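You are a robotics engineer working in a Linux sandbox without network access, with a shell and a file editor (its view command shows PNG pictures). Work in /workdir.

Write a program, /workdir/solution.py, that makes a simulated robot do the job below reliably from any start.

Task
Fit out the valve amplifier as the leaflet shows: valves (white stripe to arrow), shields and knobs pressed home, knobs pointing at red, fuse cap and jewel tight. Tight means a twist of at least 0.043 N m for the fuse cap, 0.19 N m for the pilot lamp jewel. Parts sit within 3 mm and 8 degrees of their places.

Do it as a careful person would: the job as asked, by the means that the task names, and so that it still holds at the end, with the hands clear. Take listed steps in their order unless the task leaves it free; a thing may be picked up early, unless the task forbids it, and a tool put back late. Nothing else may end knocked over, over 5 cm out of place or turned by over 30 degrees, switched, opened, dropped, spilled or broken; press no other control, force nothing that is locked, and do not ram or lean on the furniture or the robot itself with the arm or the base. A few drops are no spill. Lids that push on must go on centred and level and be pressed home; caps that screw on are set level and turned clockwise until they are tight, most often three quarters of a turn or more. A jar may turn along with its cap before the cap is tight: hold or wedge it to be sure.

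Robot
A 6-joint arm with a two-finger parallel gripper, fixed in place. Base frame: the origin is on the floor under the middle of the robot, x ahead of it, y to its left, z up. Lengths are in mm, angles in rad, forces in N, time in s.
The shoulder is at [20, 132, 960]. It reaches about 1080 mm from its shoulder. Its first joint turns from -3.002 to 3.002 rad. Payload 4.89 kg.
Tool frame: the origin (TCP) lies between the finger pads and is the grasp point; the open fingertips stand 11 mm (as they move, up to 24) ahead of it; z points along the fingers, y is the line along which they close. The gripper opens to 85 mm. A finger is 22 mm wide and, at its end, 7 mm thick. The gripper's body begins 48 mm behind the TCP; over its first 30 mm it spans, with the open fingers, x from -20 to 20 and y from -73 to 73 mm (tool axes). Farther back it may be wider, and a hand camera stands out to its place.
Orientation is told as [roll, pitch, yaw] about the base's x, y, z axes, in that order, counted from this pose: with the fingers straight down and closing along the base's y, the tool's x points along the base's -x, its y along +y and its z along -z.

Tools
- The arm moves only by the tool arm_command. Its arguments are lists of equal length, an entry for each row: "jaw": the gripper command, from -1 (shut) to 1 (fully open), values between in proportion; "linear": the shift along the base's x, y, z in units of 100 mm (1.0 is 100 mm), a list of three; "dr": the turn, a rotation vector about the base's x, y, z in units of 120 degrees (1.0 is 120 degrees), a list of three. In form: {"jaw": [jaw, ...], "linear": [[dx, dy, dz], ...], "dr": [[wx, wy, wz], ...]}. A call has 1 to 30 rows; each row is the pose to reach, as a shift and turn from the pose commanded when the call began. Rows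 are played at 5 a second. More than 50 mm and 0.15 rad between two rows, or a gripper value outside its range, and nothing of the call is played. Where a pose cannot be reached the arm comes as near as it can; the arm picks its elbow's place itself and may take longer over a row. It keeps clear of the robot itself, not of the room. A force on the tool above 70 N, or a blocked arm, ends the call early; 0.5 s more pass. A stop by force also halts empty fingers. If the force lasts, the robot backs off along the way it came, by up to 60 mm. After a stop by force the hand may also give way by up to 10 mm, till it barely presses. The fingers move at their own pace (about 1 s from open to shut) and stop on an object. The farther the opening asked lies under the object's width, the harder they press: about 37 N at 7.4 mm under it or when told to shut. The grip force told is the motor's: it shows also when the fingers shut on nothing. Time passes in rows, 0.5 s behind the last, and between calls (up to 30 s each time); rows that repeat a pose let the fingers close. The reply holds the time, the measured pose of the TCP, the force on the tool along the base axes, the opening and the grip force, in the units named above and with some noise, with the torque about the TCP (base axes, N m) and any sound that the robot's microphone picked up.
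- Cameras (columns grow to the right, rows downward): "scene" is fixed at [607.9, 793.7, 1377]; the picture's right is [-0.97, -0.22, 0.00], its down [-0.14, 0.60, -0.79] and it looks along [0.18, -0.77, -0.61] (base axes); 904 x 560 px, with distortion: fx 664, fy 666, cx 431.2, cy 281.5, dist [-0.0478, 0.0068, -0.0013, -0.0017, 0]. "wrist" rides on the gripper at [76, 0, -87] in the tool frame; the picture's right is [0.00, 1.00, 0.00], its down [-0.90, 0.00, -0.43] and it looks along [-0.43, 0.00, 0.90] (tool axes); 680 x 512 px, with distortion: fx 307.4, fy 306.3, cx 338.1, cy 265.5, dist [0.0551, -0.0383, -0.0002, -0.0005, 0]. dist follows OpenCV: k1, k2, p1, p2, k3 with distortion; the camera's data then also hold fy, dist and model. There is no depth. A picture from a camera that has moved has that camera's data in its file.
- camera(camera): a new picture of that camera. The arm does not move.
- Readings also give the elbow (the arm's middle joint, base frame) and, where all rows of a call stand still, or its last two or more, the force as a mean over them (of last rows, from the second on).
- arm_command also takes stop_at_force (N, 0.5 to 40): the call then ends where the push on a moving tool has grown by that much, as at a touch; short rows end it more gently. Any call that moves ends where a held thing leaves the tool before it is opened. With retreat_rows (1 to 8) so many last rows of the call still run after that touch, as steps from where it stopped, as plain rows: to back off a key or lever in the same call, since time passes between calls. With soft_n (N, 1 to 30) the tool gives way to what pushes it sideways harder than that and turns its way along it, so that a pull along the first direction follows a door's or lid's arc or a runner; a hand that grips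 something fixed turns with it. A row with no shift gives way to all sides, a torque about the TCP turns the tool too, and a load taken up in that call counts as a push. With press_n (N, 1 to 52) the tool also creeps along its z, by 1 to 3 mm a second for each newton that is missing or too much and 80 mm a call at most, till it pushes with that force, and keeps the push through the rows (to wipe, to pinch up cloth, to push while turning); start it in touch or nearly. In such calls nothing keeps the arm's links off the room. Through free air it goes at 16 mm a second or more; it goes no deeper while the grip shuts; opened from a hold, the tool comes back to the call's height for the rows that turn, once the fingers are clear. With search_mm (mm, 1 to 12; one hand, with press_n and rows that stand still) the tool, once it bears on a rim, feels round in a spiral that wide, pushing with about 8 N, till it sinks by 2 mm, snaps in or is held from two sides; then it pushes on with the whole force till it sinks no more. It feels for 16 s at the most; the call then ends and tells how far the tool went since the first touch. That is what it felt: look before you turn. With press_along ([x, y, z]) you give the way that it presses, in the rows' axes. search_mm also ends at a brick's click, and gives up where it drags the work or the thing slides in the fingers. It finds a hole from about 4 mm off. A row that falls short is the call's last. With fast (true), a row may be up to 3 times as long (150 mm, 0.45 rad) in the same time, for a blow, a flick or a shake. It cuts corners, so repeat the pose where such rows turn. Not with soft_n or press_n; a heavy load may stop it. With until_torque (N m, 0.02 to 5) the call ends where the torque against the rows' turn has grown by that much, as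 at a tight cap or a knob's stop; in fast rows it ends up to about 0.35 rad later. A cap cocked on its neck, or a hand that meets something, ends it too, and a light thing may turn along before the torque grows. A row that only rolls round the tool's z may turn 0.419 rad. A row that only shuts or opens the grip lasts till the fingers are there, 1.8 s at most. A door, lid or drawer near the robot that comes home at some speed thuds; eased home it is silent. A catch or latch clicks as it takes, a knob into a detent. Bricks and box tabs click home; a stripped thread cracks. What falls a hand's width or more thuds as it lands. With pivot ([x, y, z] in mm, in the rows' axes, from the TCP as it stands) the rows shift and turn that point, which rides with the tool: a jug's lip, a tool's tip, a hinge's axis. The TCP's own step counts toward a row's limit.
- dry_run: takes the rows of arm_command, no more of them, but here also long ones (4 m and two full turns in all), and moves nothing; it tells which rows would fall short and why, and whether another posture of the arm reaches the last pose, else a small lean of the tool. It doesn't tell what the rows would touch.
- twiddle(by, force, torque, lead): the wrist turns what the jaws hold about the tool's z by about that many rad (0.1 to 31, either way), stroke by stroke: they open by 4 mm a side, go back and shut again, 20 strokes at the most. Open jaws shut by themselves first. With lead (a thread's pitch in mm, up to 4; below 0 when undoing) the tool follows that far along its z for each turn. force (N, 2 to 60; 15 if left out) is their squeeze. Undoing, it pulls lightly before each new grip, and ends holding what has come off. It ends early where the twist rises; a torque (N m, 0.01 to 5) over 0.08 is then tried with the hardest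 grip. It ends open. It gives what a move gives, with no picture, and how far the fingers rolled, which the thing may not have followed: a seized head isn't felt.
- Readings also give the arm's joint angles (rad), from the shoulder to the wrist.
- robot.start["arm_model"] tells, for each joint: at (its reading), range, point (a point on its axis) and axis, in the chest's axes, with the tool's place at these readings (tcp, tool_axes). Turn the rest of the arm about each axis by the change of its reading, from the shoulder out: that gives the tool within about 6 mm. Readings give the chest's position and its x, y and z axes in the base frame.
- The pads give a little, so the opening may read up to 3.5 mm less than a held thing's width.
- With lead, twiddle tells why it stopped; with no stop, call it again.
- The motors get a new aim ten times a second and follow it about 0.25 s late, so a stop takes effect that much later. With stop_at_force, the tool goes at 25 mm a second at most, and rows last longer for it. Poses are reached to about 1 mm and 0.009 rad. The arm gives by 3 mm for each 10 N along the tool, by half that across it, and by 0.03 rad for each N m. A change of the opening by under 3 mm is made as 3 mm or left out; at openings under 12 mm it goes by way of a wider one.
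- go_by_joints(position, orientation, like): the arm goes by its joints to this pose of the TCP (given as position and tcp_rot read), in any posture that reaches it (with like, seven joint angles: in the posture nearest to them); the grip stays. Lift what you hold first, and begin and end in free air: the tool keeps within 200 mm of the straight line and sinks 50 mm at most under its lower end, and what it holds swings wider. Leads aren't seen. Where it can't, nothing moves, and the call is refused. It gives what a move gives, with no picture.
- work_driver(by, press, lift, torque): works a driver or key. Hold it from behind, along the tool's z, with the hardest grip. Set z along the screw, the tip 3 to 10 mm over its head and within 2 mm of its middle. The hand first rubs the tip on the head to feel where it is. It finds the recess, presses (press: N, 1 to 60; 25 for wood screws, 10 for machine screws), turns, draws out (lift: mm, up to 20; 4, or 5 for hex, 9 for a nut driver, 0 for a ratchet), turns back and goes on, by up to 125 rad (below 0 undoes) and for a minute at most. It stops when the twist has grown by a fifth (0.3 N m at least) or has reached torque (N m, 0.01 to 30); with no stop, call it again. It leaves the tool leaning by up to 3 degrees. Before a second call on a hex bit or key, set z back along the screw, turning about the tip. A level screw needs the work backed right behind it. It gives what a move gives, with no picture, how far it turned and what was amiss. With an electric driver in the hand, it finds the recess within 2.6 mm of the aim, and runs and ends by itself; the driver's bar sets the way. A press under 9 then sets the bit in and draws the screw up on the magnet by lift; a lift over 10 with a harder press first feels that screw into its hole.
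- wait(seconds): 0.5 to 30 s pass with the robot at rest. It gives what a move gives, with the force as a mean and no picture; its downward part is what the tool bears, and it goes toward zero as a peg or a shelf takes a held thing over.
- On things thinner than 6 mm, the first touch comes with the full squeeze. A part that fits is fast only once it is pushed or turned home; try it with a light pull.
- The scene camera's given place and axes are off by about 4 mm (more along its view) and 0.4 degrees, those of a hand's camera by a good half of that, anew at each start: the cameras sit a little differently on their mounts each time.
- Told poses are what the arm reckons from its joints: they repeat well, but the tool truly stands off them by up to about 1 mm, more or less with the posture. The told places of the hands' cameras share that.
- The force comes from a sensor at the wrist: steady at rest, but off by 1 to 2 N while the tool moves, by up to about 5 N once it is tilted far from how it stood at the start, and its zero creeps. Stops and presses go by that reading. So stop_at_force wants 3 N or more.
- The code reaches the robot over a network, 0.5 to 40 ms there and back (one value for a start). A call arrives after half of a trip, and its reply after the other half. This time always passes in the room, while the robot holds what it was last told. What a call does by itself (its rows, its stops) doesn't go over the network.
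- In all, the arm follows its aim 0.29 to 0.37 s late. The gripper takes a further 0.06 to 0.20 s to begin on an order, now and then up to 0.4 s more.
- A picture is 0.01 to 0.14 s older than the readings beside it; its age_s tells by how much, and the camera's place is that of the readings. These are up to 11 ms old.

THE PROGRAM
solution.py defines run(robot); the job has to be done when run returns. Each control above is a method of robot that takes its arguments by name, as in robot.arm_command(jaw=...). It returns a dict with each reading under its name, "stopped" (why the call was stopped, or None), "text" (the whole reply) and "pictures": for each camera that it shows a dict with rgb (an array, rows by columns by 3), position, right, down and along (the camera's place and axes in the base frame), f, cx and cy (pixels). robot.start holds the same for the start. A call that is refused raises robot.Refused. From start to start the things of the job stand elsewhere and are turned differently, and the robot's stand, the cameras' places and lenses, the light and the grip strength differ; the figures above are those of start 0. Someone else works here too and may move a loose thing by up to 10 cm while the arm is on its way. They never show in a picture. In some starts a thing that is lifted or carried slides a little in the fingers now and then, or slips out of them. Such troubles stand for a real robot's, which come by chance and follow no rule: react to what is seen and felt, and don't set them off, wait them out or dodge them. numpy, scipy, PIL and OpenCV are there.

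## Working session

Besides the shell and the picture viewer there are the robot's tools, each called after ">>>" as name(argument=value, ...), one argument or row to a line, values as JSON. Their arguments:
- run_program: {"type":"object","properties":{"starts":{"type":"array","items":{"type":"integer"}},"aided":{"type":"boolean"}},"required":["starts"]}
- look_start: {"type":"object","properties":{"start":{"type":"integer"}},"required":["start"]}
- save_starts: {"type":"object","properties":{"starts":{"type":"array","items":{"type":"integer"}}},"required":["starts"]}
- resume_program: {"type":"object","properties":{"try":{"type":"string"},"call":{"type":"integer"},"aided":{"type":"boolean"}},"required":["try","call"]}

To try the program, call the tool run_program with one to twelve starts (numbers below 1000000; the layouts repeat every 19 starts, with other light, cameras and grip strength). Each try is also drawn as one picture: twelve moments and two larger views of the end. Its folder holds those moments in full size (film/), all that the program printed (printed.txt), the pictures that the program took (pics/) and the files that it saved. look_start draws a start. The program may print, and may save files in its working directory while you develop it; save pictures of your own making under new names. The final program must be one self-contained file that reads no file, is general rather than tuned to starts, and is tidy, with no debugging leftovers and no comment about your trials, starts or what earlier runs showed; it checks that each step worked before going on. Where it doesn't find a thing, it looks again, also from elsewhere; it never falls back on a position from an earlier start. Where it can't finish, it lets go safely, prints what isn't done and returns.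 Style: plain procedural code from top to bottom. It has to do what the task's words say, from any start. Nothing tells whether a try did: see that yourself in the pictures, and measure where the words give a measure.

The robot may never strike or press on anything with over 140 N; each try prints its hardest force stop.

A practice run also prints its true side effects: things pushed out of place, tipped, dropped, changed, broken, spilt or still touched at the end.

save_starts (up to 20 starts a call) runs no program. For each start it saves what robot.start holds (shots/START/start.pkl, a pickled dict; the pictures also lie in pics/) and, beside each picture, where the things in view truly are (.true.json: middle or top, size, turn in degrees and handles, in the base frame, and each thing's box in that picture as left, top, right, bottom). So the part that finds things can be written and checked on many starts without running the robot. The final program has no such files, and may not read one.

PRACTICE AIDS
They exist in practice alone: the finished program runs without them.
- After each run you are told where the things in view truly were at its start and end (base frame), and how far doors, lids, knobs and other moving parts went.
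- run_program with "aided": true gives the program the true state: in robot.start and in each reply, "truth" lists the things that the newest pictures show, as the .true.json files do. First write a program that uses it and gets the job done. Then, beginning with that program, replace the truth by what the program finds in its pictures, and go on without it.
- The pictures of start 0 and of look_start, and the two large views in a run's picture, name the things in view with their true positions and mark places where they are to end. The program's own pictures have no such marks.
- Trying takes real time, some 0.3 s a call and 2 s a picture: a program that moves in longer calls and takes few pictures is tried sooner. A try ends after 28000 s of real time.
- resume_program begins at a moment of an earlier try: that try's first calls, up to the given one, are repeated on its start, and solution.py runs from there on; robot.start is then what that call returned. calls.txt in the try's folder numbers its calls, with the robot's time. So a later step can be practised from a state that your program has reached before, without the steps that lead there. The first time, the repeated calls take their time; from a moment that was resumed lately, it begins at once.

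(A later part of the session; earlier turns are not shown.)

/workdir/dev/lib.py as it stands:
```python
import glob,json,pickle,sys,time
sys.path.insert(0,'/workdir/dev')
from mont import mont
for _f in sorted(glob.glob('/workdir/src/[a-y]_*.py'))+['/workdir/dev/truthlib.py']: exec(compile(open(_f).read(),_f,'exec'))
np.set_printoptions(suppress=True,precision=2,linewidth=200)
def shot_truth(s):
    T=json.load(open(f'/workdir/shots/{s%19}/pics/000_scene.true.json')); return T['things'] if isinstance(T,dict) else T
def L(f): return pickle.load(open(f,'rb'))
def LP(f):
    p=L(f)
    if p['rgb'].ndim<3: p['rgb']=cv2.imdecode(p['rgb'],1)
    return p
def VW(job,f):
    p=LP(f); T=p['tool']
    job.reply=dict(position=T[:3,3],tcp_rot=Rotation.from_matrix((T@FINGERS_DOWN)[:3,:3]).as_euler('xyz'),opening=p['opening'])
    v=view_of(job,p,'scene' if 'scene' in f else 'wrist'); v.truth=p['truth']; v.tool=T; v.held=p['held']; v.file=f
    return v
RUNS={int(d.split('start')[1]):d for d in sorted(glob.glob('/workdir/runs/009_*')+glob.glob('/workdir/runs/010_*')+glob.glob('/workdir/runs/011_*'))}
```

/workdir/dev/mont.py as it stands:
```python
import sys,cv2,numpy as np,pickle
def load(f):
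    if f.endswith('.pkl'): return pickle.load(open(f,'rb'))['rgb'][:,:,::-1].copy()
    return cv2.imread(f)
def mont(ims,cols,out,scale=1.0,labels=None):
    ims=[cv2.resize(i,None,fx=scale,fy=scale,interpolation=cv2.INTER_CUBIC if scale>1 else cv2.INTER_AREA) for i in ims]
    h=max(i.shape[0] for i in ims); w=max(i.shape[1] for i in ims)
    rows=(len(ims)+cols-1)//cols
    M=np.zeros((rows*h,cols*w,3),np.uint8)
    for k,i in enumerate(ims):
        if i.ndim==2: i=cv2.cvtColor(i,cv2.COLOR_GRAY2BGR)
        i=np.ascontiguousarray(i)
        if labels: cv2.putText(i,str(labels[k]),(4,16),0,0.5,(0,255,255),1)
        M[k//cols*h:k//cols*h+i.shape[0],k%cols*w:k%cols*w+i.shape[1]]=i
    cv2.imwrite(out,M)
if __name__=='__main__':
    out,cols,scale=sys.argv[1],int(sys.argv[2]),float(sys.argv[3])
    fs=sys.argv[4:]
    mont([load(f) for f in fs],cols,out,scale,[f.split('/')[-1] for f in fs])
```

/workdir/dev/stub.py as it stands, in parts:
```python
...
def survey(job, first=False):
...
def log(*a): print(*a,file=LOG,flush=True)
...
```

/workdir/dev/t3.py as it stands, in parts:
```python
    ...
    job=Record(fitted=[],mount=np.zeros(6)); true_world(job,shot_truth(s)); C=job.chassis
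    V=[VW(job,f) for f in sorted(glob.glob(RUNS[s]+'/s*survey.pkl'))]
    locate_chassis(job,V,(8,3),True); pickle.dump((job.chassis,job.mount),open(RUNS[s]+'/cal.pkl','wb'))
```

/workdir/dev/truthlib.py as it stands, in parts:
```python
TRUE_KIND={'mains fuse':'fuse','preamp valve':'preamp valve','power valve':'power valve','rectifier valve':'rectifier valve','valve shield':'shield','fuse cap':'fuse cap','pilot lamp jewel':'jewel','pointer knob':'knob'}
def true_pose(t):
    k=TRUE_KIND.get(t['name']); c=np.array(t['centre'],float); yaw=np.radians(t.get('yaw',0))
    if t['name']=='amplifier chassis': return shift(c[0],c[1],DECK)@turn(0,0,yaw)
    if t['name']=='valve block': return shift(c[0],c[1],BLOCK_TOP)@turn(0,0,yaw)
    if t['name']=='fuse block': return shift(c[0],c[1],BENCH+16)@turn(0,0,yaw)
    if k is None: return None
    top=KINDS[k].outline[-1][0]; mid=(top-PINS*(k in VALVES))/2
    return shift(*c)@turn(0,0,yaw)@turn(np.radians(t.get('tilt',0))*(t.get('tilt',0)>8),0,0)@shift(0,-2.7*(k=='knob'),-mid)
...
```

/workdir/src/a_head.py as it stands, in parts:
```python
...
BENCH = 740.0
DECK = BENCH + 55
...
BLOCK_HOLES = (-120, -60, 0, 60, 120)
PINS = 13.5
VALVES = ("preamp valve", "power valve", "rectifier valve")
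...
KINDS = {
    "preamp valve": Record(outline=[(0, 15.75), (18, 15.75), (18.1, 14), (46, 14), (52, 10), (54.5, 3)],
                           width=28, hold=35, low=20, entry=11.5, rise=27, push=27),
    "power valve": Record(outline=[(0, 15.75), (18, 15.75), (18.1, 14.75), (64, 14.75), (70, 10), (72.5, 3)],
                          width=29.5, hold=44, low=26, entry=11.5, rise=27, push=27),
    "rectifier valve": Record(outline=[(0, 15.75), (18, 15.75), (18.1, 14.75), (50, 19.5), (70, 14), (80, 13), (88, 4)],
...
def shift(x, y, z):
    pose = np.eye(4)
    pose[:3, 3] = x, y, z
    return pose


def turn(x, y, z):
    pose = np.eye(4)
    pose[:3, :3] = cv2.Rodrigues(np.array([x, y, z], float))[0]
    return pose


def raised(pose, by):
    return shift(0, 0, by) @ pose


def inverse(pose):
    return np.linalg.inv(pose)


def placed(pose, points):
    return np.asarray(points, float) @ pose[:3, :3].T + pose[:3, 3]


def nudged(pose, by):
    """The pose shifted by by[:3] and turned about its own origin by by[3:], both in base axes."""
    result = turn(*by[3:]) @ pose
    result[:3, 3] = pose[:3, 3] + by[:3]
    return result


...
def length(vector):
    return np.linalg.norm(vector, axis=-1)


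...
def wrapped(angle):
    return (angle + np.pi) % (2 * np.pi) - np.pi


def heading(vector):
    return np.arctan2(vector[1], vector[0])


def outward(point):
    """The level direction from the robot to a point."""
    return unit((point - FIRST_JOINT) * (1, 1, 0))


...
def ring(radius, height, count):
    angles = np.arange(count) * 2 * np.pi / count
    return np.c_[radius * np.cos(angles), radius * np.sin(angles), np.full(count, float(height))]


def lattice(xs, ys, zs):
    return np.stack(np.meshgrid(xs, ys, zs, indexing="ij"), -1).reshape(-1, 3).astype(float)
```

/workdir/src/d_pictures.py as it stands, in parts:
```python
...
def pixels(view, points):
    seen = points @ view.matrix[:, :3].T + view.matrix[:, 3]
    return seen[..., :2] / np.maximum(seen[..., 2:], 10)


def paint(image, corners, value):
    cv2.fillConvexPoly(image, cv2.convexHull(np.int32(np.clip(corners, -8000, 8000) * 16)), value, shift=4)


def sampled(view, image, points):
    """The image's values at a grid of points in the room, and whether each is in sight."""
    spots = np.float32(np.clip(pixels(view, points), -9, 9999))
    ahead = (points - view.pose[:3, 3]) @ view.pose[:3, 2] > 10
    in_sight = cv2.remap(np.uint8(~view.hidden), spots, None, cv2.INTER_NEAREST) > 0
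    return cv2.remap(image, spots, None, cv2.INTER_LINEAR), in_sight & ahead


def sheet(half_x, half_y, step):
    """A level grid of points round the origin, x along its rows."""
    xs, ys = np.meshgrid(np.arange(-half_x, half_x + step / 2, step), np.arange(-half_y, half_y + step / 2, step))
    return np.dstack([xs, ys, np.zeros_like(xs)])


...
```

View /workdir/v/a.png

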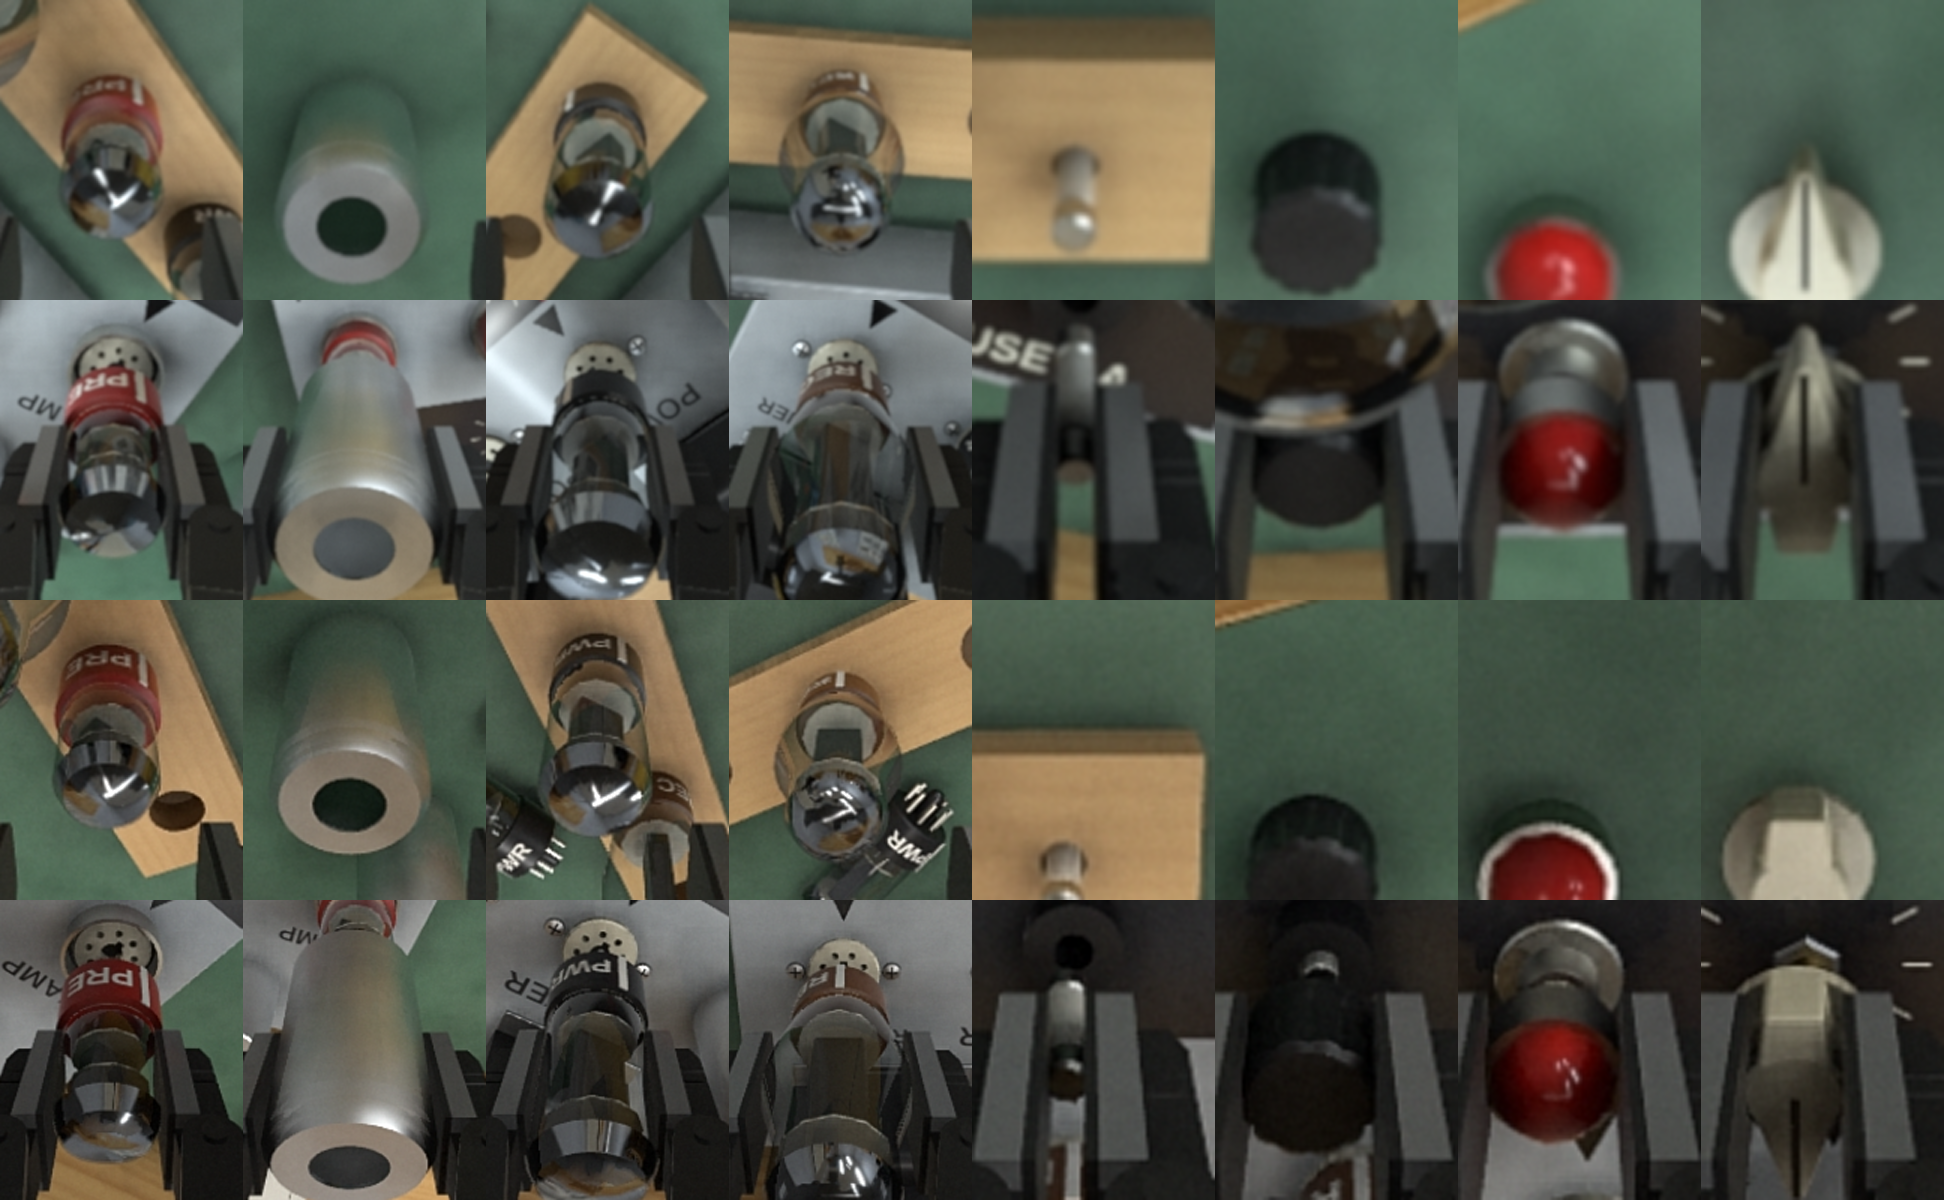

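```bash
cd /workdir && export OMP_NUM_THREADS=1 && cat > src/e_looks.py <<'E'
# ---------------------------------------------------------------- what the things look like

def turned(*outline):
    return np.vstack([ring(radius, height, 20) for height, radius in outline])


def valve_pieces(material, top, radius):
    return [(material, turned((0, 15.75), (18, 15.75))), ("grey", turned((26, 10.5))),
            ("black", turned((26, 6), (top - 16, 6))),
            ("chrome", turned((top - 15, radius - 0.5), (top - 9, radius - 1.5), (top - 3, radius - 6), (top, 2)))]


# Each thing as convex pieces: material and corners. The first piece is the one that is searched for.
PIECES = {
    "preamp valve": valve_pieces("red", 54.5, 14),
    "power valve": valve_pieces("black", 72.5, 14.75),
    "rectifier valve": valve_pieces("brown", 88, 13.5),
    "shield": [("metal", turned((66, 17.5))), ("hollow", turned((66.5, 9))), ("mirror", turned((0, 20), (60, 20)))],
    "fuse": [("metal", turned((0, 3.15), (32, 3.15)))],
    "jewel": [("red", turned((9, 8), (12, 7.4), (15, 5.2), (17, 1))), ("mirror", turned((0, 9.75), (9, 9.75)))],
    "fuse cap": [("black", turned((0, 9.5), (16, 9.5)))],
    "knob": [("cream", turned((0, 10.5), (3, 10.5), (16, 6.5))),
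             ("cream", np.vstack([lattice((-4, 4), (-12, 3), 3), lattice((-3, 3), (-10, 3), 16), (0, 17.5, 3), (0, 14, 15)]))],
    "valve block": [("wood", lattice((-150, 150), (-26, 26), 0)), ("shaded wood", lattice((-150, 150), (-26, 26), (-20, 0)))]
                   + [("shaded wood", turned((0.5, 11)) + (x, 0, 0)) for x in BLOCK_HOLES],
    "fuse block": [("wood", lattice((-22, 22), (-18, 18), 0)), ("shaded wood", lattice((-22, 22), (-18, 18), (-16, 0)))],
    "chassis": [("paint", lattice((-180, 180), (-95, 95), (-55, 0))), ("black", lattice((-176, 176), (-91, -36), 0)),
                ("black", np.vstack([lattice((72, 158), (57, 79), (0, 67)), lattice((82, 148), (44, 92), (8, 57))])),
                ("black", np.vstack([lattice((-54, 14), (57, 79), (0, 53)), lattice((-45, 5), (44, 92), (7, 45))])),
                ("metal", turned((0, 16), (51, 16)) + (-110, 68, 0))]
               + [("mirror", turned((0, 19), (8, 19)) + (x, 0, 0)) for x in SOCKETS]
               + [("mirror", turned((0, 11), (13, 6)) + (x, -60, 0)) for x in SHAFTS + [65]],
}


def in_painting_order(view, kind, pose):
    """The thing's pieces as material and pixels, those that lie behind first."""
    eye = placed(inverse(pose), view.pose[:3, 3])
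    pieces = sorted(PIECES[kind], key=lambda piece: -abs(eye[2] - piece[1][:, 2].mean()))
    return [(material, pixels(view, placed(pose, corners))) for material, corners in pieces]


E
cd dev && cat > t5.py <<'E'
from lib import *
import collections
D=collections.defaultdict(list)
for s in RUNS:
    job=Record(fitted=[]); C,job.mount=L(RUNS[s]+'/cal.pkl'); mats=[]
    for f in sorted(glob.glob(RUNS[s]+'/s*survey.pkl')+glob.glob(RUNS[s]+'/s*close.pkl')):
        v=VW(job,f); th=[]
        for t in v.truth:
            k=TRUE_KIND.get(t['name'],{'amplifier chassis':'chassis'}.get(t['name'],t['name']))
            if k in PIECES and t.get('tilt',0)<5: th.append((k,true_pose(t)))
        th.sort(key=lambda a:(a[0] in KINDS,-length(a[1][:3,3]-v.pose[:3,3])))
        lab=np.zeros(v.hidden.shape,np.uint8); names=['']
        for k,P in th:
            for m,px in in_painting_order(v,k,P):
                n=m+'/'+k.split()[0] if m not in('grey','chrome') else m
                if n not in names: names.append(n)
                paint(lab,px,names.index(n))
        lg=np.log(cv2.GaussianBlur(v.rgb,(0,0),0.8)+10); F=np.dstack([lg[...,1],lg[...,0]-lg[...,1],lg[...,1]-lg[...,2]])
        g=(F[...,1]<-0.17)&(F[...,2]>0.03)&~v.hidden; mat=np.median(F[g],0); mats.append(mat); F-=mat
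        D['mat'].append(F[g][::50])
        for i,n in enumerate(names[1:],1):
            m=cv2.erode(np.uint8((lab==i)&~v.hidden),np.ones((5,5),np.uint8))>0
            x=F[m]; D[n].append(x[::max(1,len(x)//300)])
    print(s,np.percentile(mats,[0,50,100],0).T.round(2).tolist())
for n in sorted(D):
    x=np.vstack(D[n])
    if len(x): print('%-22s'%n,*[np.percentile(x[:,i],[2,10,50,90,98]) for i in range(3)])
E
python3 t5.py
```

```text
0 [[4.67, 4.8, 4.97], [-0.29, -0.28, -0.24], [0.14, 0.16, 0.17]]
1 [[4.41, 4.63, 4.78], [-0.25, -0.24, -0.21], [0.17, 0.19, 0.2]]
10 [[4.65, 4.71, 4.98], [-0.23, -0.22, -0.2], [0.18, 0.2, 0.21]]
11 [[4.48, 4.59, 4.74], [-0.26, -0.24, -0.22], [0.17, 0.18, 0.19]]
12 [[4.31, 4.48, 4.59], [-0.28, -0.27, -0.25], [0.15, 0.17, 0.18]]
14 [[4.41, 4.6, 4.76], [-0.23, -0.22, -0.2], [0.15, 0.17, 0.18]]
2 [[4.49, 4.63, 4.84], [-0.31, -0.3, -0.27], [0.12, 0.14, 0.15]]
3 [[4.47, 4.6, 4.76], [-0.25, -0.24, -0.22], [0.16, 0.18, 0.19]]
6 [[4.48, 4.64, 4.81], [-0.24, -0.23, -0.21], [0.17, 0.19, 0.2]]
8 [[4.55, 4.64, 4.8], [-0.23, -0.22, -0.21], [0.17, 0.18, 0.19]]
black/chassis          [-1.4  -1.11 -0.57 -0.04  0.44] [0.17 0.22 0.25 0.34 0.38] [-0.21 -0.2  -0.16 -0.07 -0.04]
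black/fuse             [-1.44 -1.28 -0.78 -0.24  0.03] [0.01 0.07 0.22 0.26 0.29] [-0.2  -0.19 -0.15 -0.05 -0.  ]
black/power            [-1.22 -1.04 -0.64 -0.12  0.07] [0.16 0.23 0.36 0.44 0.46] [-0.13 -0.09  0.01  0.13  0.18]
black/preamp           [-0.94 -0.77  0.08  0.2   0.25] [0.2  0.21 0.24 0.27 0.32] [-0.14 -0.13 -0.12 -0.03  0.04]
black/rectifier        [-0.95 -0.86 -0.7  -0.45 -0.08] [0.14 0.17 0.25 0.33 0.38] [-0.12 -0.1  -0.04  0.04  0.09]
brown/rectifier        [-1.04 -0.85 -0.42 -0.05  0.14] [0.24 0.3  0.47 0.6  0.65] [-0.08 -0.03  0.12  0.28  0.34]
chrome                 [-0.98 -0.6  -0.23  0.27  0.76] [0.12 0.19 0.24 0.32 0.4 ] [-0.23 -0.21 -0.15 -0.02  0.14]
cream/knob             [-0.29 -0.13  0.47  0.78  0.86] [0.22 0.25 0.27 0.29 0.31] [-0.09 -0.06 -0.03  0.05  0.09]
grey                   [-0.68 -0.39  0.    0.25  0.36] [0.19 0.2  0.24 0.29 0.33] [-0.13 -0.1  -0.08 -0.03  0.02]
hollow/shield          [-1.89 -0.99 -0.81 -0.46  0.2 ] [-0.12 -0.1  -0.02  0.21  0.28] [-0.17 -0.13 -0.    0.05  0.07]
mat                    [-0.47 -0.2  -0.    0.15  0.23] [-0.04 -0.03 -0.    0.03  0.05] [-0.04 -0.02 -0.    0.02  0.04]
metal/chassis          [-0.22 -0.1   0.2   0.73  0.97] [0.14 0.19 0.23 0.29 0.34] [-0.2  -0.19 -0.15 -0.07  0.03]
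metal/fuse             [-0.26 -0.04  0.21  0.46  0.79] [0.23 0.27 0.38 0.44 0.46] [-0.14 -0.09  0.04  0.16  0.19]
metal/shield           [0.07 0.19 0.44 0.89 1.01] [0.18 0.22 0.24 0.31 0.34] [-0.2  -0.19 -0.16 -0.08 -0.04]
mirror/chassis         [-0.83 -0.53  0.19  0.63  0.75] [0.2  0.23 0.27 0.32 0.43] [-0.19 -0.17 -0.08 -0.02  0.31]
mirror/jewel           [-0.7  -0.54 -0.39  0.03  0.77] [-0.07 -0.05  0.02  0.4   0.84] [-0.15 -0.1   0.04  0.07  0.09]
mirror/shield          [-0.43 -0.3  -0.12  0.1   0.27] [-0.04 -0.01  0.09  0.25  0.3 ] [-0.17 -0.13 -0.03  0.01  0.03]
paint/chassis          [-0.97 -0.5   0.06  0.49  0.59] [0.02 0.14 0.2  0.23 0.26] [-0.2  -0.19 -0.17 -0.12 -0.02]
red/jewel              [-1.2  -1.09 -0.85 -0.29 -0.01] [0.91 1.1  1.51 1.68 1.75] [-0.17 -0.15 -0.09 -0.03  0.  ]
red/preamp             [-1.27 -1.06 -0.62 -0.09  0.17] [0.21 0.46 0.78 1.11 1.29] [-0.15 -0.12 -0.    0.17  0.22]
shaded wood/fuse       [-0.77 -0.63 -0.31 -0.05  0.16] [0.3  0.37 0.41 0.44 0.46] [0.09 0.14 0.18 0.24 0.27]
shaded wood/valve      [-1.03 -0.84 -0.43 -0.09  0.06] [0.31 0.38 0.42 0.57 0.61] [0.03 0.07 0.18 0.29 0.36]
wood/fuse              [0.14 0.27 0.42 0.54 0.59] [0.37 0.41 0.43 0.45 0.46] [0.09 0.11 0.15 0.18 0.19]
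wood/valve             [-0.12  0.1   0.37  0.53  0.6 ] [0.38 0.41 0.44 0.46 0.48] [0.08 0.1  0.14 0.17 0.18]
```

```bash
cd /workdir && export OMP_NUM_THREADS=1 && python3 - <<'E'
s=open('src/e_looks.py').read()
s=s.replace('''def turned(''','''# Ranges of log brightness, redness and yellowness, each counted from that of the bench's green mat.
MATERIALS = {
    "mat": ((-0.7, 0.35), (-0.10, 0.07), (-0.06, 0.08)),
    "black": ((-3.0, -0.4), (0.10, 0.42), (-0.22, 0.12)),
    "sooty": ((-3.0, -0.8), (-0.02, 0.32), (-0.22, 0.02)),
    "charcoal": ((-3.0, 0.0), (0.15, 0.38), (-0.22, -0.04)),
    "hollow": ((-3.0, -0.5), (-0.15, 0.25), (-0.15, 0.08)),
    "chrome": ((-1.1, 0.8), (0.16, 0.35), (-0.25, -0.02)),
    "grey": ((-0.5, 0.4), (0.18, 0.32), (-0.15, 0.00)),
    "metal": ((0.1, 1.2), (0.17, 0.35), (-0.22, -0.04)),
    "paint": ((-0.6, 0.8), (0.13, 0.25), (-0.21, -0.12)),
    "cream": ((-0.15, 1.1), (0.21, 0.33), (-0.08, 0.10)),
    "red": ((-1.4, 0.2), (0.70, 2.50), (-0.20, 0.20)),
    "brown": ((-1.0, -0.05), (0.45, 0.68), (-0.03, 0.35)),
    "wood": ((0.1, 0.8), (0.36, 0.50), (0.07, 0.20)),
    "shaded wood": ((-1.1, -0.1), (0.33, 0.62), (0.05, 0.38)),
    "mirror": ((-3.0, 3.0), (-3.0, 3.0), (-3.0, 3.0)),
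}
MATERIAL_NUMBER = {name: number for number, name in enumerate(MATERIALS)}
MATERIAL_RANGES = np.float32(list(MATERIALS.values()))


def turned(''',1)
s=s.replace('"fuse cap": [("black", turned((0, 9.5), (16, 9.5)))]','"fuse cap": [("charcoal", turned((16, 9.3))), ("sooty", turned((0, 9.5), (15, 9.5)))]')
a=s.index('"chassis":'); s=s[:a]+s[a:].replace('"black"','"charcoal"')
s+='''def tints(view):
    """Each pixel's brightness, redness and yellowness, counted from the mat's."""
    if not hasattr(view, "tints"):
        red, green, blue = np.moveaxis(np.log(cv2.GaussianBlur(view.rgb, (0, 0), 0.8) + 10), -1, 0)
        view.tints = np.dstack([green, red - green, green - blue])
        mat = (red - green < -0.14) & (green - blue > 0.03) & ~view.hidden
        view.tints -= np.median(view.tints[mat], axis=0) if mat.sum() > 2000 else np.float32((4.65, -0.24, 0.18))
    return view.tints


def likeness(tint, material):
    """From 0 to 1, how well the tints suit the material, given by its number, or one for each pixel."""
    ranges = MATERIAL_RANGES[material]
    excess = (tint - np.clip(tint, ranges[..., 0], ranges[..., 1])) / np.float32((0.2, 0.05, 0.04))
    return np.exp(-0.5 * np.einsum("...i,...i", excess, excess))


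def known_things(job, but=None):
    """Kind and pose of everything that has been found."""
    return ([("chassis", job.chassis)] + [(thing.kind, thing.pose) for thing in job.blocks + job.loose if thing is not but]
            + [(kind, job.chassis @ shift(*place)) for kind, place in job.fitted])


def backdrop(view, things, point=None):
    """The material expected at each pixel, and where known things hide what is at the point."""
    eye = view.pose[:3, 3]
    expected, hidden = np.zeros(view.hidden.shape, np.uint8), np.uint8(view.hidden)
    for kind, pose in sorted(things, key=lambda thing: (thing[0] in KINDS, -length(thing[1][:3, 3] - eye))):
        for material, corners in in_painting_order(view, kind, pose):
            paint(expected, corners, MATERIAL_NUMBER[material])
        if point is not None:
            local_eye, local_point = placed(inverse(pose), [eye, point])
            for _, corners in PIECES[kind]:
                nearest = np.clip(local_point, corners.min(0), corners.max(0))
                if (local_eye - nearest) @ (local_point - nearest) < 0:
                    paint(hidden, pixels(view, placed(pose, corners)), 1)
    return expected, hidden > 0


# ---------------------------------------------------------------- matching a thing to pictures

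def cut_outs(views, things, kind, pose, margin):
    """From each view, the patch round a thing, with how much better than the backdrop each of its materials suits."""
    corners = placed(pose, np.vstack([piece[1] for piece in PIECES[kind]]))
    middle, patches = corners.mean(0), []
    materials = sorted({piece[0] for piece in PIECES[kind]} - {"mirror"})
    for view in views:
        spots = pixels(view, corners)
        border = margin * view.lens[0, 0] / max((middle - view.pose[:3, 3]) @ view.pose[:3, 2], 10) + 4
        left, top = np.int32(np.clip(spots.min(0) - border, 0, view.hidden.shape[::-1]))
        right, bottom = np.int32(np.clip(spots.max(0) + border, 0, view.hidden.shape[::-1]))
        if min(right - left, bottom - top) < 1.5 * border:
            continue
        window = np.s_[top:bottom, left:right]
        expected, hidden = (image[window] for image in backdrop(view, things, middle))
        shown = ~hidden & (expected != MATERIAL_NUMBER["mirror"]) & ((expected == 0) | (kind in KINDS))
        behind = likeness(tints(view)[window], expected)
        suits = np.array([behind] + [likeness(tints(view)[window], MATERIAL_NUMBER[name]) for name in materials])
        gains = np.array([cv2.GaussianBlur((suit - behind) * shown, (0, 0), 0.8) for suit in suits])
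        patches.append(Record(view=view, corner=(left, top), shown=shown, suits=suits, gains=gains, materials=["mirror"] + materials))
    return patches


def drawn(patch, kind, pose):
    """The thing in the patch: 0 beside it, else 1 plus the place of the material in the patch's list."""
    image = np.zeros(patch.shown.shape, np.uint8)
    for material, corners in in_painting_order(patch.view, kind, pose):
        paint(image, corners - patch.corner, 1 + patch.materials.index(material))
    return image


def evidence(patches, kind, pose):
    """How many more pixels are accounted for with the thing at this pose than without it."""
    total = 0.0
    for patch in patches:
        image = drawn(patch, kind, pose)
        total += sum(patch.gains[k][image == k + 1].sum() for k in range(1, len(patch.gains)))
    return total


def agreement(patches, kind, pose):
    """From 0 to 1, how well the pictures show the thing at this pose, with the backdrop all round it."""
    main, gains, rims = [[]], [[]], [[]]
    for patch in patches:
        image = drawn(patch, kind, pose)
        near, far = (cv2.dilate(image, np.ones((size, size), np.uint8)) > 0 for size in (5, 11))
        rims.append(patch.suits[0][far & ~near & patch.shown])
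        gains += [patch.gains[k][(image == k + 1) & patch.shown] for k in range(1, len(patch.gains))]
        k = patch.materials.index(PIECES[kind][0][0])
        main.append(patch.suits[k][(image == k + 1) & patch.shown])
    main, gain, rim = (max(np.concatenate(values).sum() / (sum(map(len, values)) + 25), 0) for values in (main, gains, rims))
    return np.sqrt(main * gain) * rim


def best_pose(score, start, steps, finest):
    """Climbs to the nudge of the start pose that scores best; steps are the first strides along the six ways."""
    strides = [stride for stride in np.diag(np.array(steps, float)) if stride.any()]
    nudge, best, scale = np.zeros(6), score(start), 1.0
    for _ in range(80):
        before = best
        for stride in strides:
            for sense in (scale, -scale):
                trial = score(nudged(start, nudge + sense * stride))
                if trial > best:
                    nudge, best = nudge + sense * stride, trial
                    break
        scale /= 1 if best > before else 2
        if scale < finest:
            break
    return nudged(start, nudge)


def floor_under(job, points):
    """The height of what a thing would rest on at these points."""
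    floor = np.full(points.shape[:-1], BENCH)
    for kind, pose in known_things(job)[:1 + len(job.blocks)]:
        inside = (np.abs(placed(inverse(pose), points)) < PIECES[kind][0][1].max(0))[..., :2].all(-1)
        floor[inside] = pose[2, 3]
    return floor


def resting(kind, pose, floor):
    """The pose let down till the thing rests on the floor, or in the hole of a block if it stands upright there."""
    corners = np.vstack([piece[1] for piece in PIECES[kind]] + [ring(8, -PINS, 12)] * (kind in VALVES))
    in_hole = pose[2, 2] > 0.999 and BENCH < floor < DECK
    sunk = in_hole * (PINS if kind in VALVES else 12 if kind == "fuse" else 0)
    return raised(pose, floor - sunk - (corners @ pose[2, :3]).min() - pose[2, 3])


def match(patches, kind, pose, floor, stride=3.0, finest=0.04, may_tip=True):
    """The resting pose near the given one that suits the patches best."""
    upright = pose[2, 2] > 0.999
    spin = {"knob": 0.2, "fuse block": 0.1, "valve block": 0.03}.get(kind, 0) if upright else 0.12
    tip = 0.12 * (may_tip and not upright)
    middle = shift(*np.vstack([piece[1] for piece in PIECES[kind]]).mean(0))

    def settled(centred):
        return resting(kind, centred @ inverse(middle), floor)

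    return settled(best_pose(lambda trial: evidence(patches, kind, settled(trial)), pose @ middle,
                             (stride, stride, 0, tip, tip, spin), finest))


def stances(kind):
    """The ways in which a thing of this kind may rest: lists of turns that differ only in heading."""
    headings = [turn(0, 0, yaw) for yaw in np.radians(np.arange(0, 360, 20))]
    ways = [headings if kind in ("knob", "valve block", "fuse block") else headings[:1]]
    if kind in VALVES:
        ways.append([way @ turn(0, tilt, 0) for tilt in (np.pi / 2, 1.0, 0.55) for way in headings])
    return ways


def bench_sheet(job, step):
    """A grid over the part of the bench round the chassis, with the robot's side in its first rows."""
    return placed(bench_frame(job) @ shift(-130, 0, 0) @ turn(0, 0, -np.pi / 2), sheet(520, 270, step))


def bench_frame(job):
    """On the bench under the middle of the chassis, with x across the chassis and away from the robot."""
    across = job.chassis[:3, 1] * np.sign(job.chassis[:3, 1] @ outward(job.chassis[:3, 3]))
    return shift(*job.chassis[:2, 3], BENCH) @ turn(0, 0, heading(across))


def likely_poses(job, views, kind):
    """Where things of this kind that are not known yet may be: agreement and pose, the best first."""
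    things, (material, corners), found = known_things(job), PIECES[kind][0], []
    grid = bench_sheet(job, 2.5)
    floors = floor_under(job, grid)
    gains = [likeness(tints(view), MATERIAL_NUMBER[material]) * (1 - likeness(tints(view), backdrop(view, things)[0])) for view in views]
    size = min(np.ptp(corners[:, 1]), 40) / 2.5
    for ways in stances(kind):
        for floor in np.unique(floors):
            grid[floors == floor, 2] = placed(resting(kind, ways[0], floor), corners.mean(0))[2]
        values, in_sight = map(np.array, zip(*(sampled(view, gain, grid) for view, gain in zip(views, gains))))
        votes = np.float32((values * in_sight).sum(0) / (in_sight.sum(0) + 0.3))
        votes = (cv2.GaussianBlur(votes, (0, 0), size / 4) - 0.8 * cv2.GaussianBlur(votes, (0, 0), size)) * job.open_bench(grid)
        peaks = np.argwhere((votes == ndimage.maximum_filter(votes, int(size) + 3)) & (votes > 0.06))
        for peak in sorted(map(tuple, peaks), key=lambda at: -votes[at])[:5]:
            starts = [resting(kind, shift(*grid[peak]) @ way @ shift(*-corners.mean(0)), floors[peak]) for way in ways]
            margin = 150 if kind == "valve block" else 15 if starts[0][2, 2] > 0.999 else 75
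            patches = cut_outs(views, things, kind, starts[0], margin)
            start = max(starts, key=lambda pose: evidence(patches, kind, pose))
            if kind == "valve block":
                start = max((start @ shift(x, 0, 0) for x in range(-140, 141, 20)), key=lambda pose: evidence(patches, kind, pose))
            patches = cut_outs(views, things, kind, start, 20)
            pose = match(patches, kind, start, floors[peak], finest=0.1)
            found.append((agreement(patches, kind, pose), pose))
    return sorted(found, key=lambda pair: -pair[0])


'''
open('src/e_looks.py','w').write(s)
E
cd dev && cat > t6.py <<'E'
from lib import *
ORDER=[('valve block',1),('fuse block',1),('preamp valve',2),('rectifier valve',1),('power valve',2),('shield',2),('jewel',1),('fuse cap',1),('knob',3),('fuse',1)]
for s in map(int,sys.argv[1:]):
    job=Record(fitted=[],blocks=[],loose=[]); job.chassis,job.mount=L(RUNS[s]+'/cal.pkl')
    V=[VW(job,f) for f in sorted(glob.glob(RUNS[s]+'/s*survey.pkl'))][:6]; T=sum([v.truth for v in V],[])
    G=bench_sheet(job,2.5); free=np.any([np.logical_and(*sampled(v,np.float32(likeness(tints(v),0)>.7),G)) for v in V],0)
    ob=ndimage.binary_fill_holes(ndimage.binary_opening(free,iterations=2)|(floor_under(job,G)>BENCH)); job.open_bench=lambda g:ob
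    t0=time.time(); out=[]
    for kind,n in ORDER:
        F=likely_poses(job,V,kind); o=[]; acc=[]
        for a,P in F:
            if any(length(P[:3,3]-Q[:3,3])<25 for Q in acc): o.append('(%.2f t%d)'%(a,np.degrees(np.arccos(min(P[2,2],1))))); continue
            if len(acc)==n: o.append('!%.2f'%a); break
            acc.append(P); (job.loose if kind in KINDS else job.blocks).append(Record(kind=kind,pose=P))
            c=placed(P,(0,2.7*(kind=='knob'),(KINDS[kind].outline[-1][0]-PINS*(kind in VALVES))/2)) if kind in KINDS else P[:3,3]
            t=min((t for t in T if TRUE_KIND.get(t['name'],t['name'])==kind),key=lambda t:length(c-t['centre']))
            o.append('%.2f[%.1f,%.1f]'%(a,*(c-t['centre'])[:2])+(' y%.0f'%np.degrees(wrapped(heading(P[:,0])-np.radians(t['yaw']))) if kind=='knob' else '')+(' t%d/%d'%(np.degrees(np.arccos(P[2,2])),t['tilt']) if P[2,2]<.999 or t['tilt']>3 else ''))
        out.append(kind[:3]+kind[-1]+' '+' '.join(o))
    print(s,'%.0fs'%(time.time()-t0),' | '.join(out),flush=True)
E
(python3 t6.py 0 1 2 3 6 > /tmp/o1 2>&1 &  python3 t6.py 8 10 11 12 14 > /tmp/o2 2>&1; wait; cat /tmp/o1 /tmp/o2)
```

```text
0 7s valk 0.46[-1.2,-1.9] (0.46 t0) !0.36 | fusk 0.89[-0.7,-1.5] !0.06 | pree 0.52[-0.7,-1.4] (0.51 t1) 0.51[-0.1,-0.9] (0.51 t2) !0.43 | rece 0.43[-1.0,-2.1] !0.37 | powe 0.33[218.5,154.0] t93/0 0.28[194.3,218.9] t84/0 (0.27 t91) !0.25 | shid 0.86[-2.1,0.4] 0.84[-1.5,-0.7] !0.19 | jewl 0.90[-0.8,-1.3] !0.37 | fusp 0.71[-0.8,-1.8] !0.33 | knob 0.94[-0.7,-1.6] y2 0.93[-1.2,-2.3] y-1 0.93[-0.5,-1.6] y3 !0.23 | fuse 0.32[123.5,471.4] (0.32 t0) !0.31
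1 6s valk 0.57[1.2,-0.7] (0.56 t0) (0.56 t0) (0.56 t0) !0.01 | fusk 0.88[1.6,-1.0] !0.35 | pree 0.55[2.2,-0.4] (0.54 t0) 0.51[2.6,-0.7] (0.17 t90) !0.00 | rece 0.26[265.3,-23.5] t25/0 !0.23 | powe 0.59[2.1,-1.2] t79/91 0.40[158.2,68.9] t96/91 !0.35 | shid 0.86[1.3,0.9] 0.82[1.4,-0.9] !0.51 | jewl 0.82[2.8,-0.6] !0.00 | fusp 0.70[1.5,-0.1] !0.27 | knob 0.93[1.8,-0.1] y4 0.93[1.6,-0.3] y1 0.93[1.9,-0.7] y1 !0.20 | fuse 0.26[6.3,375.4] (0.00 t0) !0.00
2 5s valk 0.56[0.9,-0.9] (0.56 t0) (0.56 t0) (0.56 t0) !0.04 | fusk 0.88[0.4,-0.8] !0.31 | pree 0.57[1.3,-0.9] (0.57 t0) 0.57[0.7,-0.9] (0.43 t0) !0.00 | rece 0.35[303.8,-127.2] !0.22 | powe 0.55[0.8,-1.7] t91/91 0.33[158.7,151.1] t96/91 !0.32 | shid 0.81[-0.1,-1.1] 0.81[-1.0,-0.3] !0.00 | jewl 0.82[0.2,-1.3] !0.00 | fusp 0.69[0.3,-0.6] !0.48 | knob 0.93[1.8,-1.3] y-4 0.91[1.1,-0.9] y7 0.91[1.4,-0.5] y5 !0.24 | fuse 0.00[138.3,418.2] !0.00
3 6s valk 0.61[0.6,0.8] (0.61 t0) (0.60 t0) (0.60 t0) !0.05 | fusk 0.88[1.1,1.1] !0.43 | pree 0.54[0.6,1.1] (0.53 t0) 0.51[0.4,1.4] t30/29 (0.34 t0) !0.00 | rece 0.41[1.3,0.6] (0.18 t85) !0.14 | powe 0.60[0.2,-0.1] t90/91 0.38[205.5,-80.0] t92/91 !0.35 | shid 0.85[0.3,3.8] 0.83[1.5,1.7] !0.05 | jewl 0.87[1.5,1.3] !0.00 | fusp 0.67[0.9,1.4] !0.32 | knob 0.94[1.4,0.5] y1 0.93[0.5,1.1] y0 0.90[1.4,-0.1] y-2 !0.23 | fuse 0.17[290.0,247.9] !0.00
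6 6s valk 0.54[0.5,-0.7] (0.54 t0) (0.54 t0) (0.54 t0) !0.07 | fusk 0.89[0.3,-0.5] !0.30 | pree 0.59[0.3,-0.6] 0.49[0.9,-0.9] (0.48 t0) (0.26 t7) !0.00 | rece 0.50[321.0,-102.1] t31/0 (0.48 t0) !0.18 | powe 0.57[-1.5,0.3] t89/91 0.45[1.2,-2.8] t92/91 (0.41 t0) !0.41 | shid 0.84[0.9,-0.1] 0.81[-0.9,0.4] !0.19 | jewl 0.89[1.1,-0.3] !0.00 | fusp 0.71[0.5,-0.5] !0.43 | knob 0.94[0.6,-0.2] y2 0.93[-0.1,-0.7] y-1 0.92[0.3,-0.5] y-1 !0.18 | fuse 0.28[10.7,421.4] (0.00 t0) !0.00
8 5s valk 0.62[-0.2,-1.4] (0.62 t0) (0.62 t0) (0.62 t0) !0.06 | fusk 0.86[-0.8,-1.4] !0.38 | pree 0.67[-0.3,-1.1] (0.66 t0) 0.55[-0.5,-1.6] !0.25 | rece 0.32[238.9,-209.7] t27/0 !0.23 | powe 0.61[-0.1,-1.7] 0.57[-0.9,-2.3] t86/91 !0.36 | shid 0.89[-0.2,-0.4] 0.84[0.7,-0.9] !0.11 | jewl 0.77[0.2,0.2] !0.00 | fusp 0.67[-0.8,-1.5] !0.35 | knob 0.93[-0.4,-1.2] y-0 0.92[-1.0,-1.1] y-6 0.90[-1.5,-2.5] y-4 !0.27 | fuse 0.51[268.9,294.1] !0.00
10 6s valk 0.67[-0.8,0.5] (0.67 t0) (0.67 t0) (0.67 t0) !0.00 | fusk 0.87[-0.6,1.0] !0.23 | pree 0.59[-0.1,0.4] (0.58 t1) 0.52[-0.3,0.5] (0.52 t0) !0.10 | rece 0.51[-1.9,-0.5] t84/86 !0.16 | powe 0.59[-1.1,-3.2] t91/91 0.45[-5.3,-1.1] t90/91 !0.38 | shid 0.83[-0.7,0.8] 0.82[-0.7,1.5] !0.09 | jewl 0.88[-0.8,0.7] !0.00 | fusp 0.67[-0.5,1.0] !0.35 | knob 0.93[-0.7,0.5] y-1 0.90[-0.5,0.8] y5 0.81[-1.4,4.9] y180 !0.13 | fuse 0.40[-17.3,401.8] (0.24 t0) !0.00
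11 6s valk 0.70[0.4,-0.8] (0.70 t0) (0.70 t0) (0.70 t0) !0.09 | fusk 0.89[0.2,-0.3] !0.18 | pree 0.57[0.3,-0.3] t95/93 0.53[0.0,-0.5] (0.53 t1) (0.29 t0) !0.16 | rece 0.26[319.4,93.1] !0.21 | powe 0.48[1.1,-1.1] t90/91 0.27[279.2,246.2] t98/91 !0.27 | shid 0.85[-0.8,-0.2] 0.83[-0.4,0.4] !0.35 | jewl 0.90[0.7,0.2] !0.60 | fusp 0.67[-0.3,-0.3] !0.32 | knob 0.95[0.8,-1.0] y-4 0.93[0.3,-0.5] y-0 0.92[1.0,-0.8] y-4 !0.22 | fuse 0.35[168.8,378.2] (0.34 t0) !0.32
12 6s valk 0.67[-0.9,-1.4] (0.67 t0) (0.67 t0) (0.67 t0) !0.07 | fusk 0.56[-4.3,-0.2] !0.27 | pree 0.58[-0.4,-1.1] (0.57 t0) 0.41[-2.7,-1.2] t60/55 !0.40 | rece 0.45[0.1,-1.9] t42/37 !0.26 | powe 0.65[-1.1,-1.5] (0.65 t0) 0.58[-0.2,-2.9] t91/91 !0.39 | shid 0.88[-1.4,-0.1] 0.87[-2.4,0.1] !0.04 | jewl 0.87[-1.3,-0.6] !0.45 | fusp 0.75[-2.0,-1.3] !0.38 | knob 0.93[-0.7,-1.8] y-0 0.92[-1.2,-1.3] y1 0.92[-0.1,-1.0] y2 !0.24 | fuse 0.50[5.0,445.0] !0.00
14 6s valk 0.55[-1.4,0.5] (0.55 t0) (0.55 t0) (0.54 t0) !0.07 | fusk 0.89[-1.3,0.0] !0.21 | pree 0.58[-0.8,0.7] (0.58 t0) 0.48[-0.7,0.1] !0.33 | rece 0.32[307.2,-178.8] !0.28 | powe 0.50[4.1,-5.8] t87/91 0.38[108.9,72.7] t95/91 !0.29 | shid 0.89[-0.7,1.2] 0.85[-1.6,1.6] !0.25 | jewl 0.87[-1.0,0.1] !0.00 | fusp 0.74[-1.1,0.1] !0.36 | knob 0.93[-0.9,0.4] y-2 0.93[-0.6,0.5] y3 0.93[-0.3,0.5] y6 !0.16 | fuse 0.30[16.0,368.6] (0.00 t0) !0.00
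```

```bash
cd /workdir/dev && export OMP_NUM_THREADS=1 && cat >> lib.py <<'E'
def overlay(v,kind,P,size=300,gamma=0.75,lines=True):
    pcs=in_painting_order(v,kind,P); a=np.vstack([p for _,p in pcs]); c=(a.min(0)+a.max(0))/2; k=size/(np.ptp(a,axis=0).max()*1.25+6)
    M=np.array([[k,0,size/2-k*c[0]],[0,k,size/2-k*c[1]]])
    im=np.uint8(255*(np.clip(cv2.warpAffine(v.rgb[...,::-1].copy(),M,(size,size),flags=cv2.INTER_CUBIC),0,255)/255)**gamma)
    for m,p in pcs if lines else []: cv2.polylines(im,[cv2.convexHull(np.int32(((p-c)*k+size/2)*16))],True,(0,255,255),1,cv2.LINE_AA,4)
    return im
E
cat > t7.py <<'E'
from lib import *
ims=[]
for s in (1,14):
    job=Record(fitted=[],blocks=[],loose=[]); job.chassis,job.mount=L(RUNS[s]+'/cal.pkl')
    V=[VW(job,f) for f in sorted(glob.glob(RUNS[s]+'/s*survey.pkl'))][:6]; T=shot_truth(s); off=job.chassis[:3,3]-true_pose(T[0])[:3,3]
    for t in T:
        if t['name']=='rectifier valve' or (t['name']=='power valve' and (t['tilt']<5)==(s==1)):
            ims+=[overlay(V[i],t['name'],shift(*off)@true_pose(t),lines=t['tilt']<5) for i in (0,1,4)]
for s in (0,6,2,3):
    job=Record(); job.chassis,job.mount=L(RUNS[s]+'/cal.pkl'); off=job.chassis[:3,3]-true_pose(shot_truth(s)[0])[:3,3]
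    for f in sorted(glob.glob(RUNS[s]+'/s*close.pkl'))[-3:]:
        v=VW(job,f); t=min((t for t in v.truth if t['name']=='pointer knob'),key=lambda t:length(t['centre']-v.tool[:3,3]))
        ims.append(overlay(v,'knob',shift(*off)@true_pose(t)))
mont(ims,6,'../v/a.png')
E
python3 t7.py
```

```text
(no output)
```

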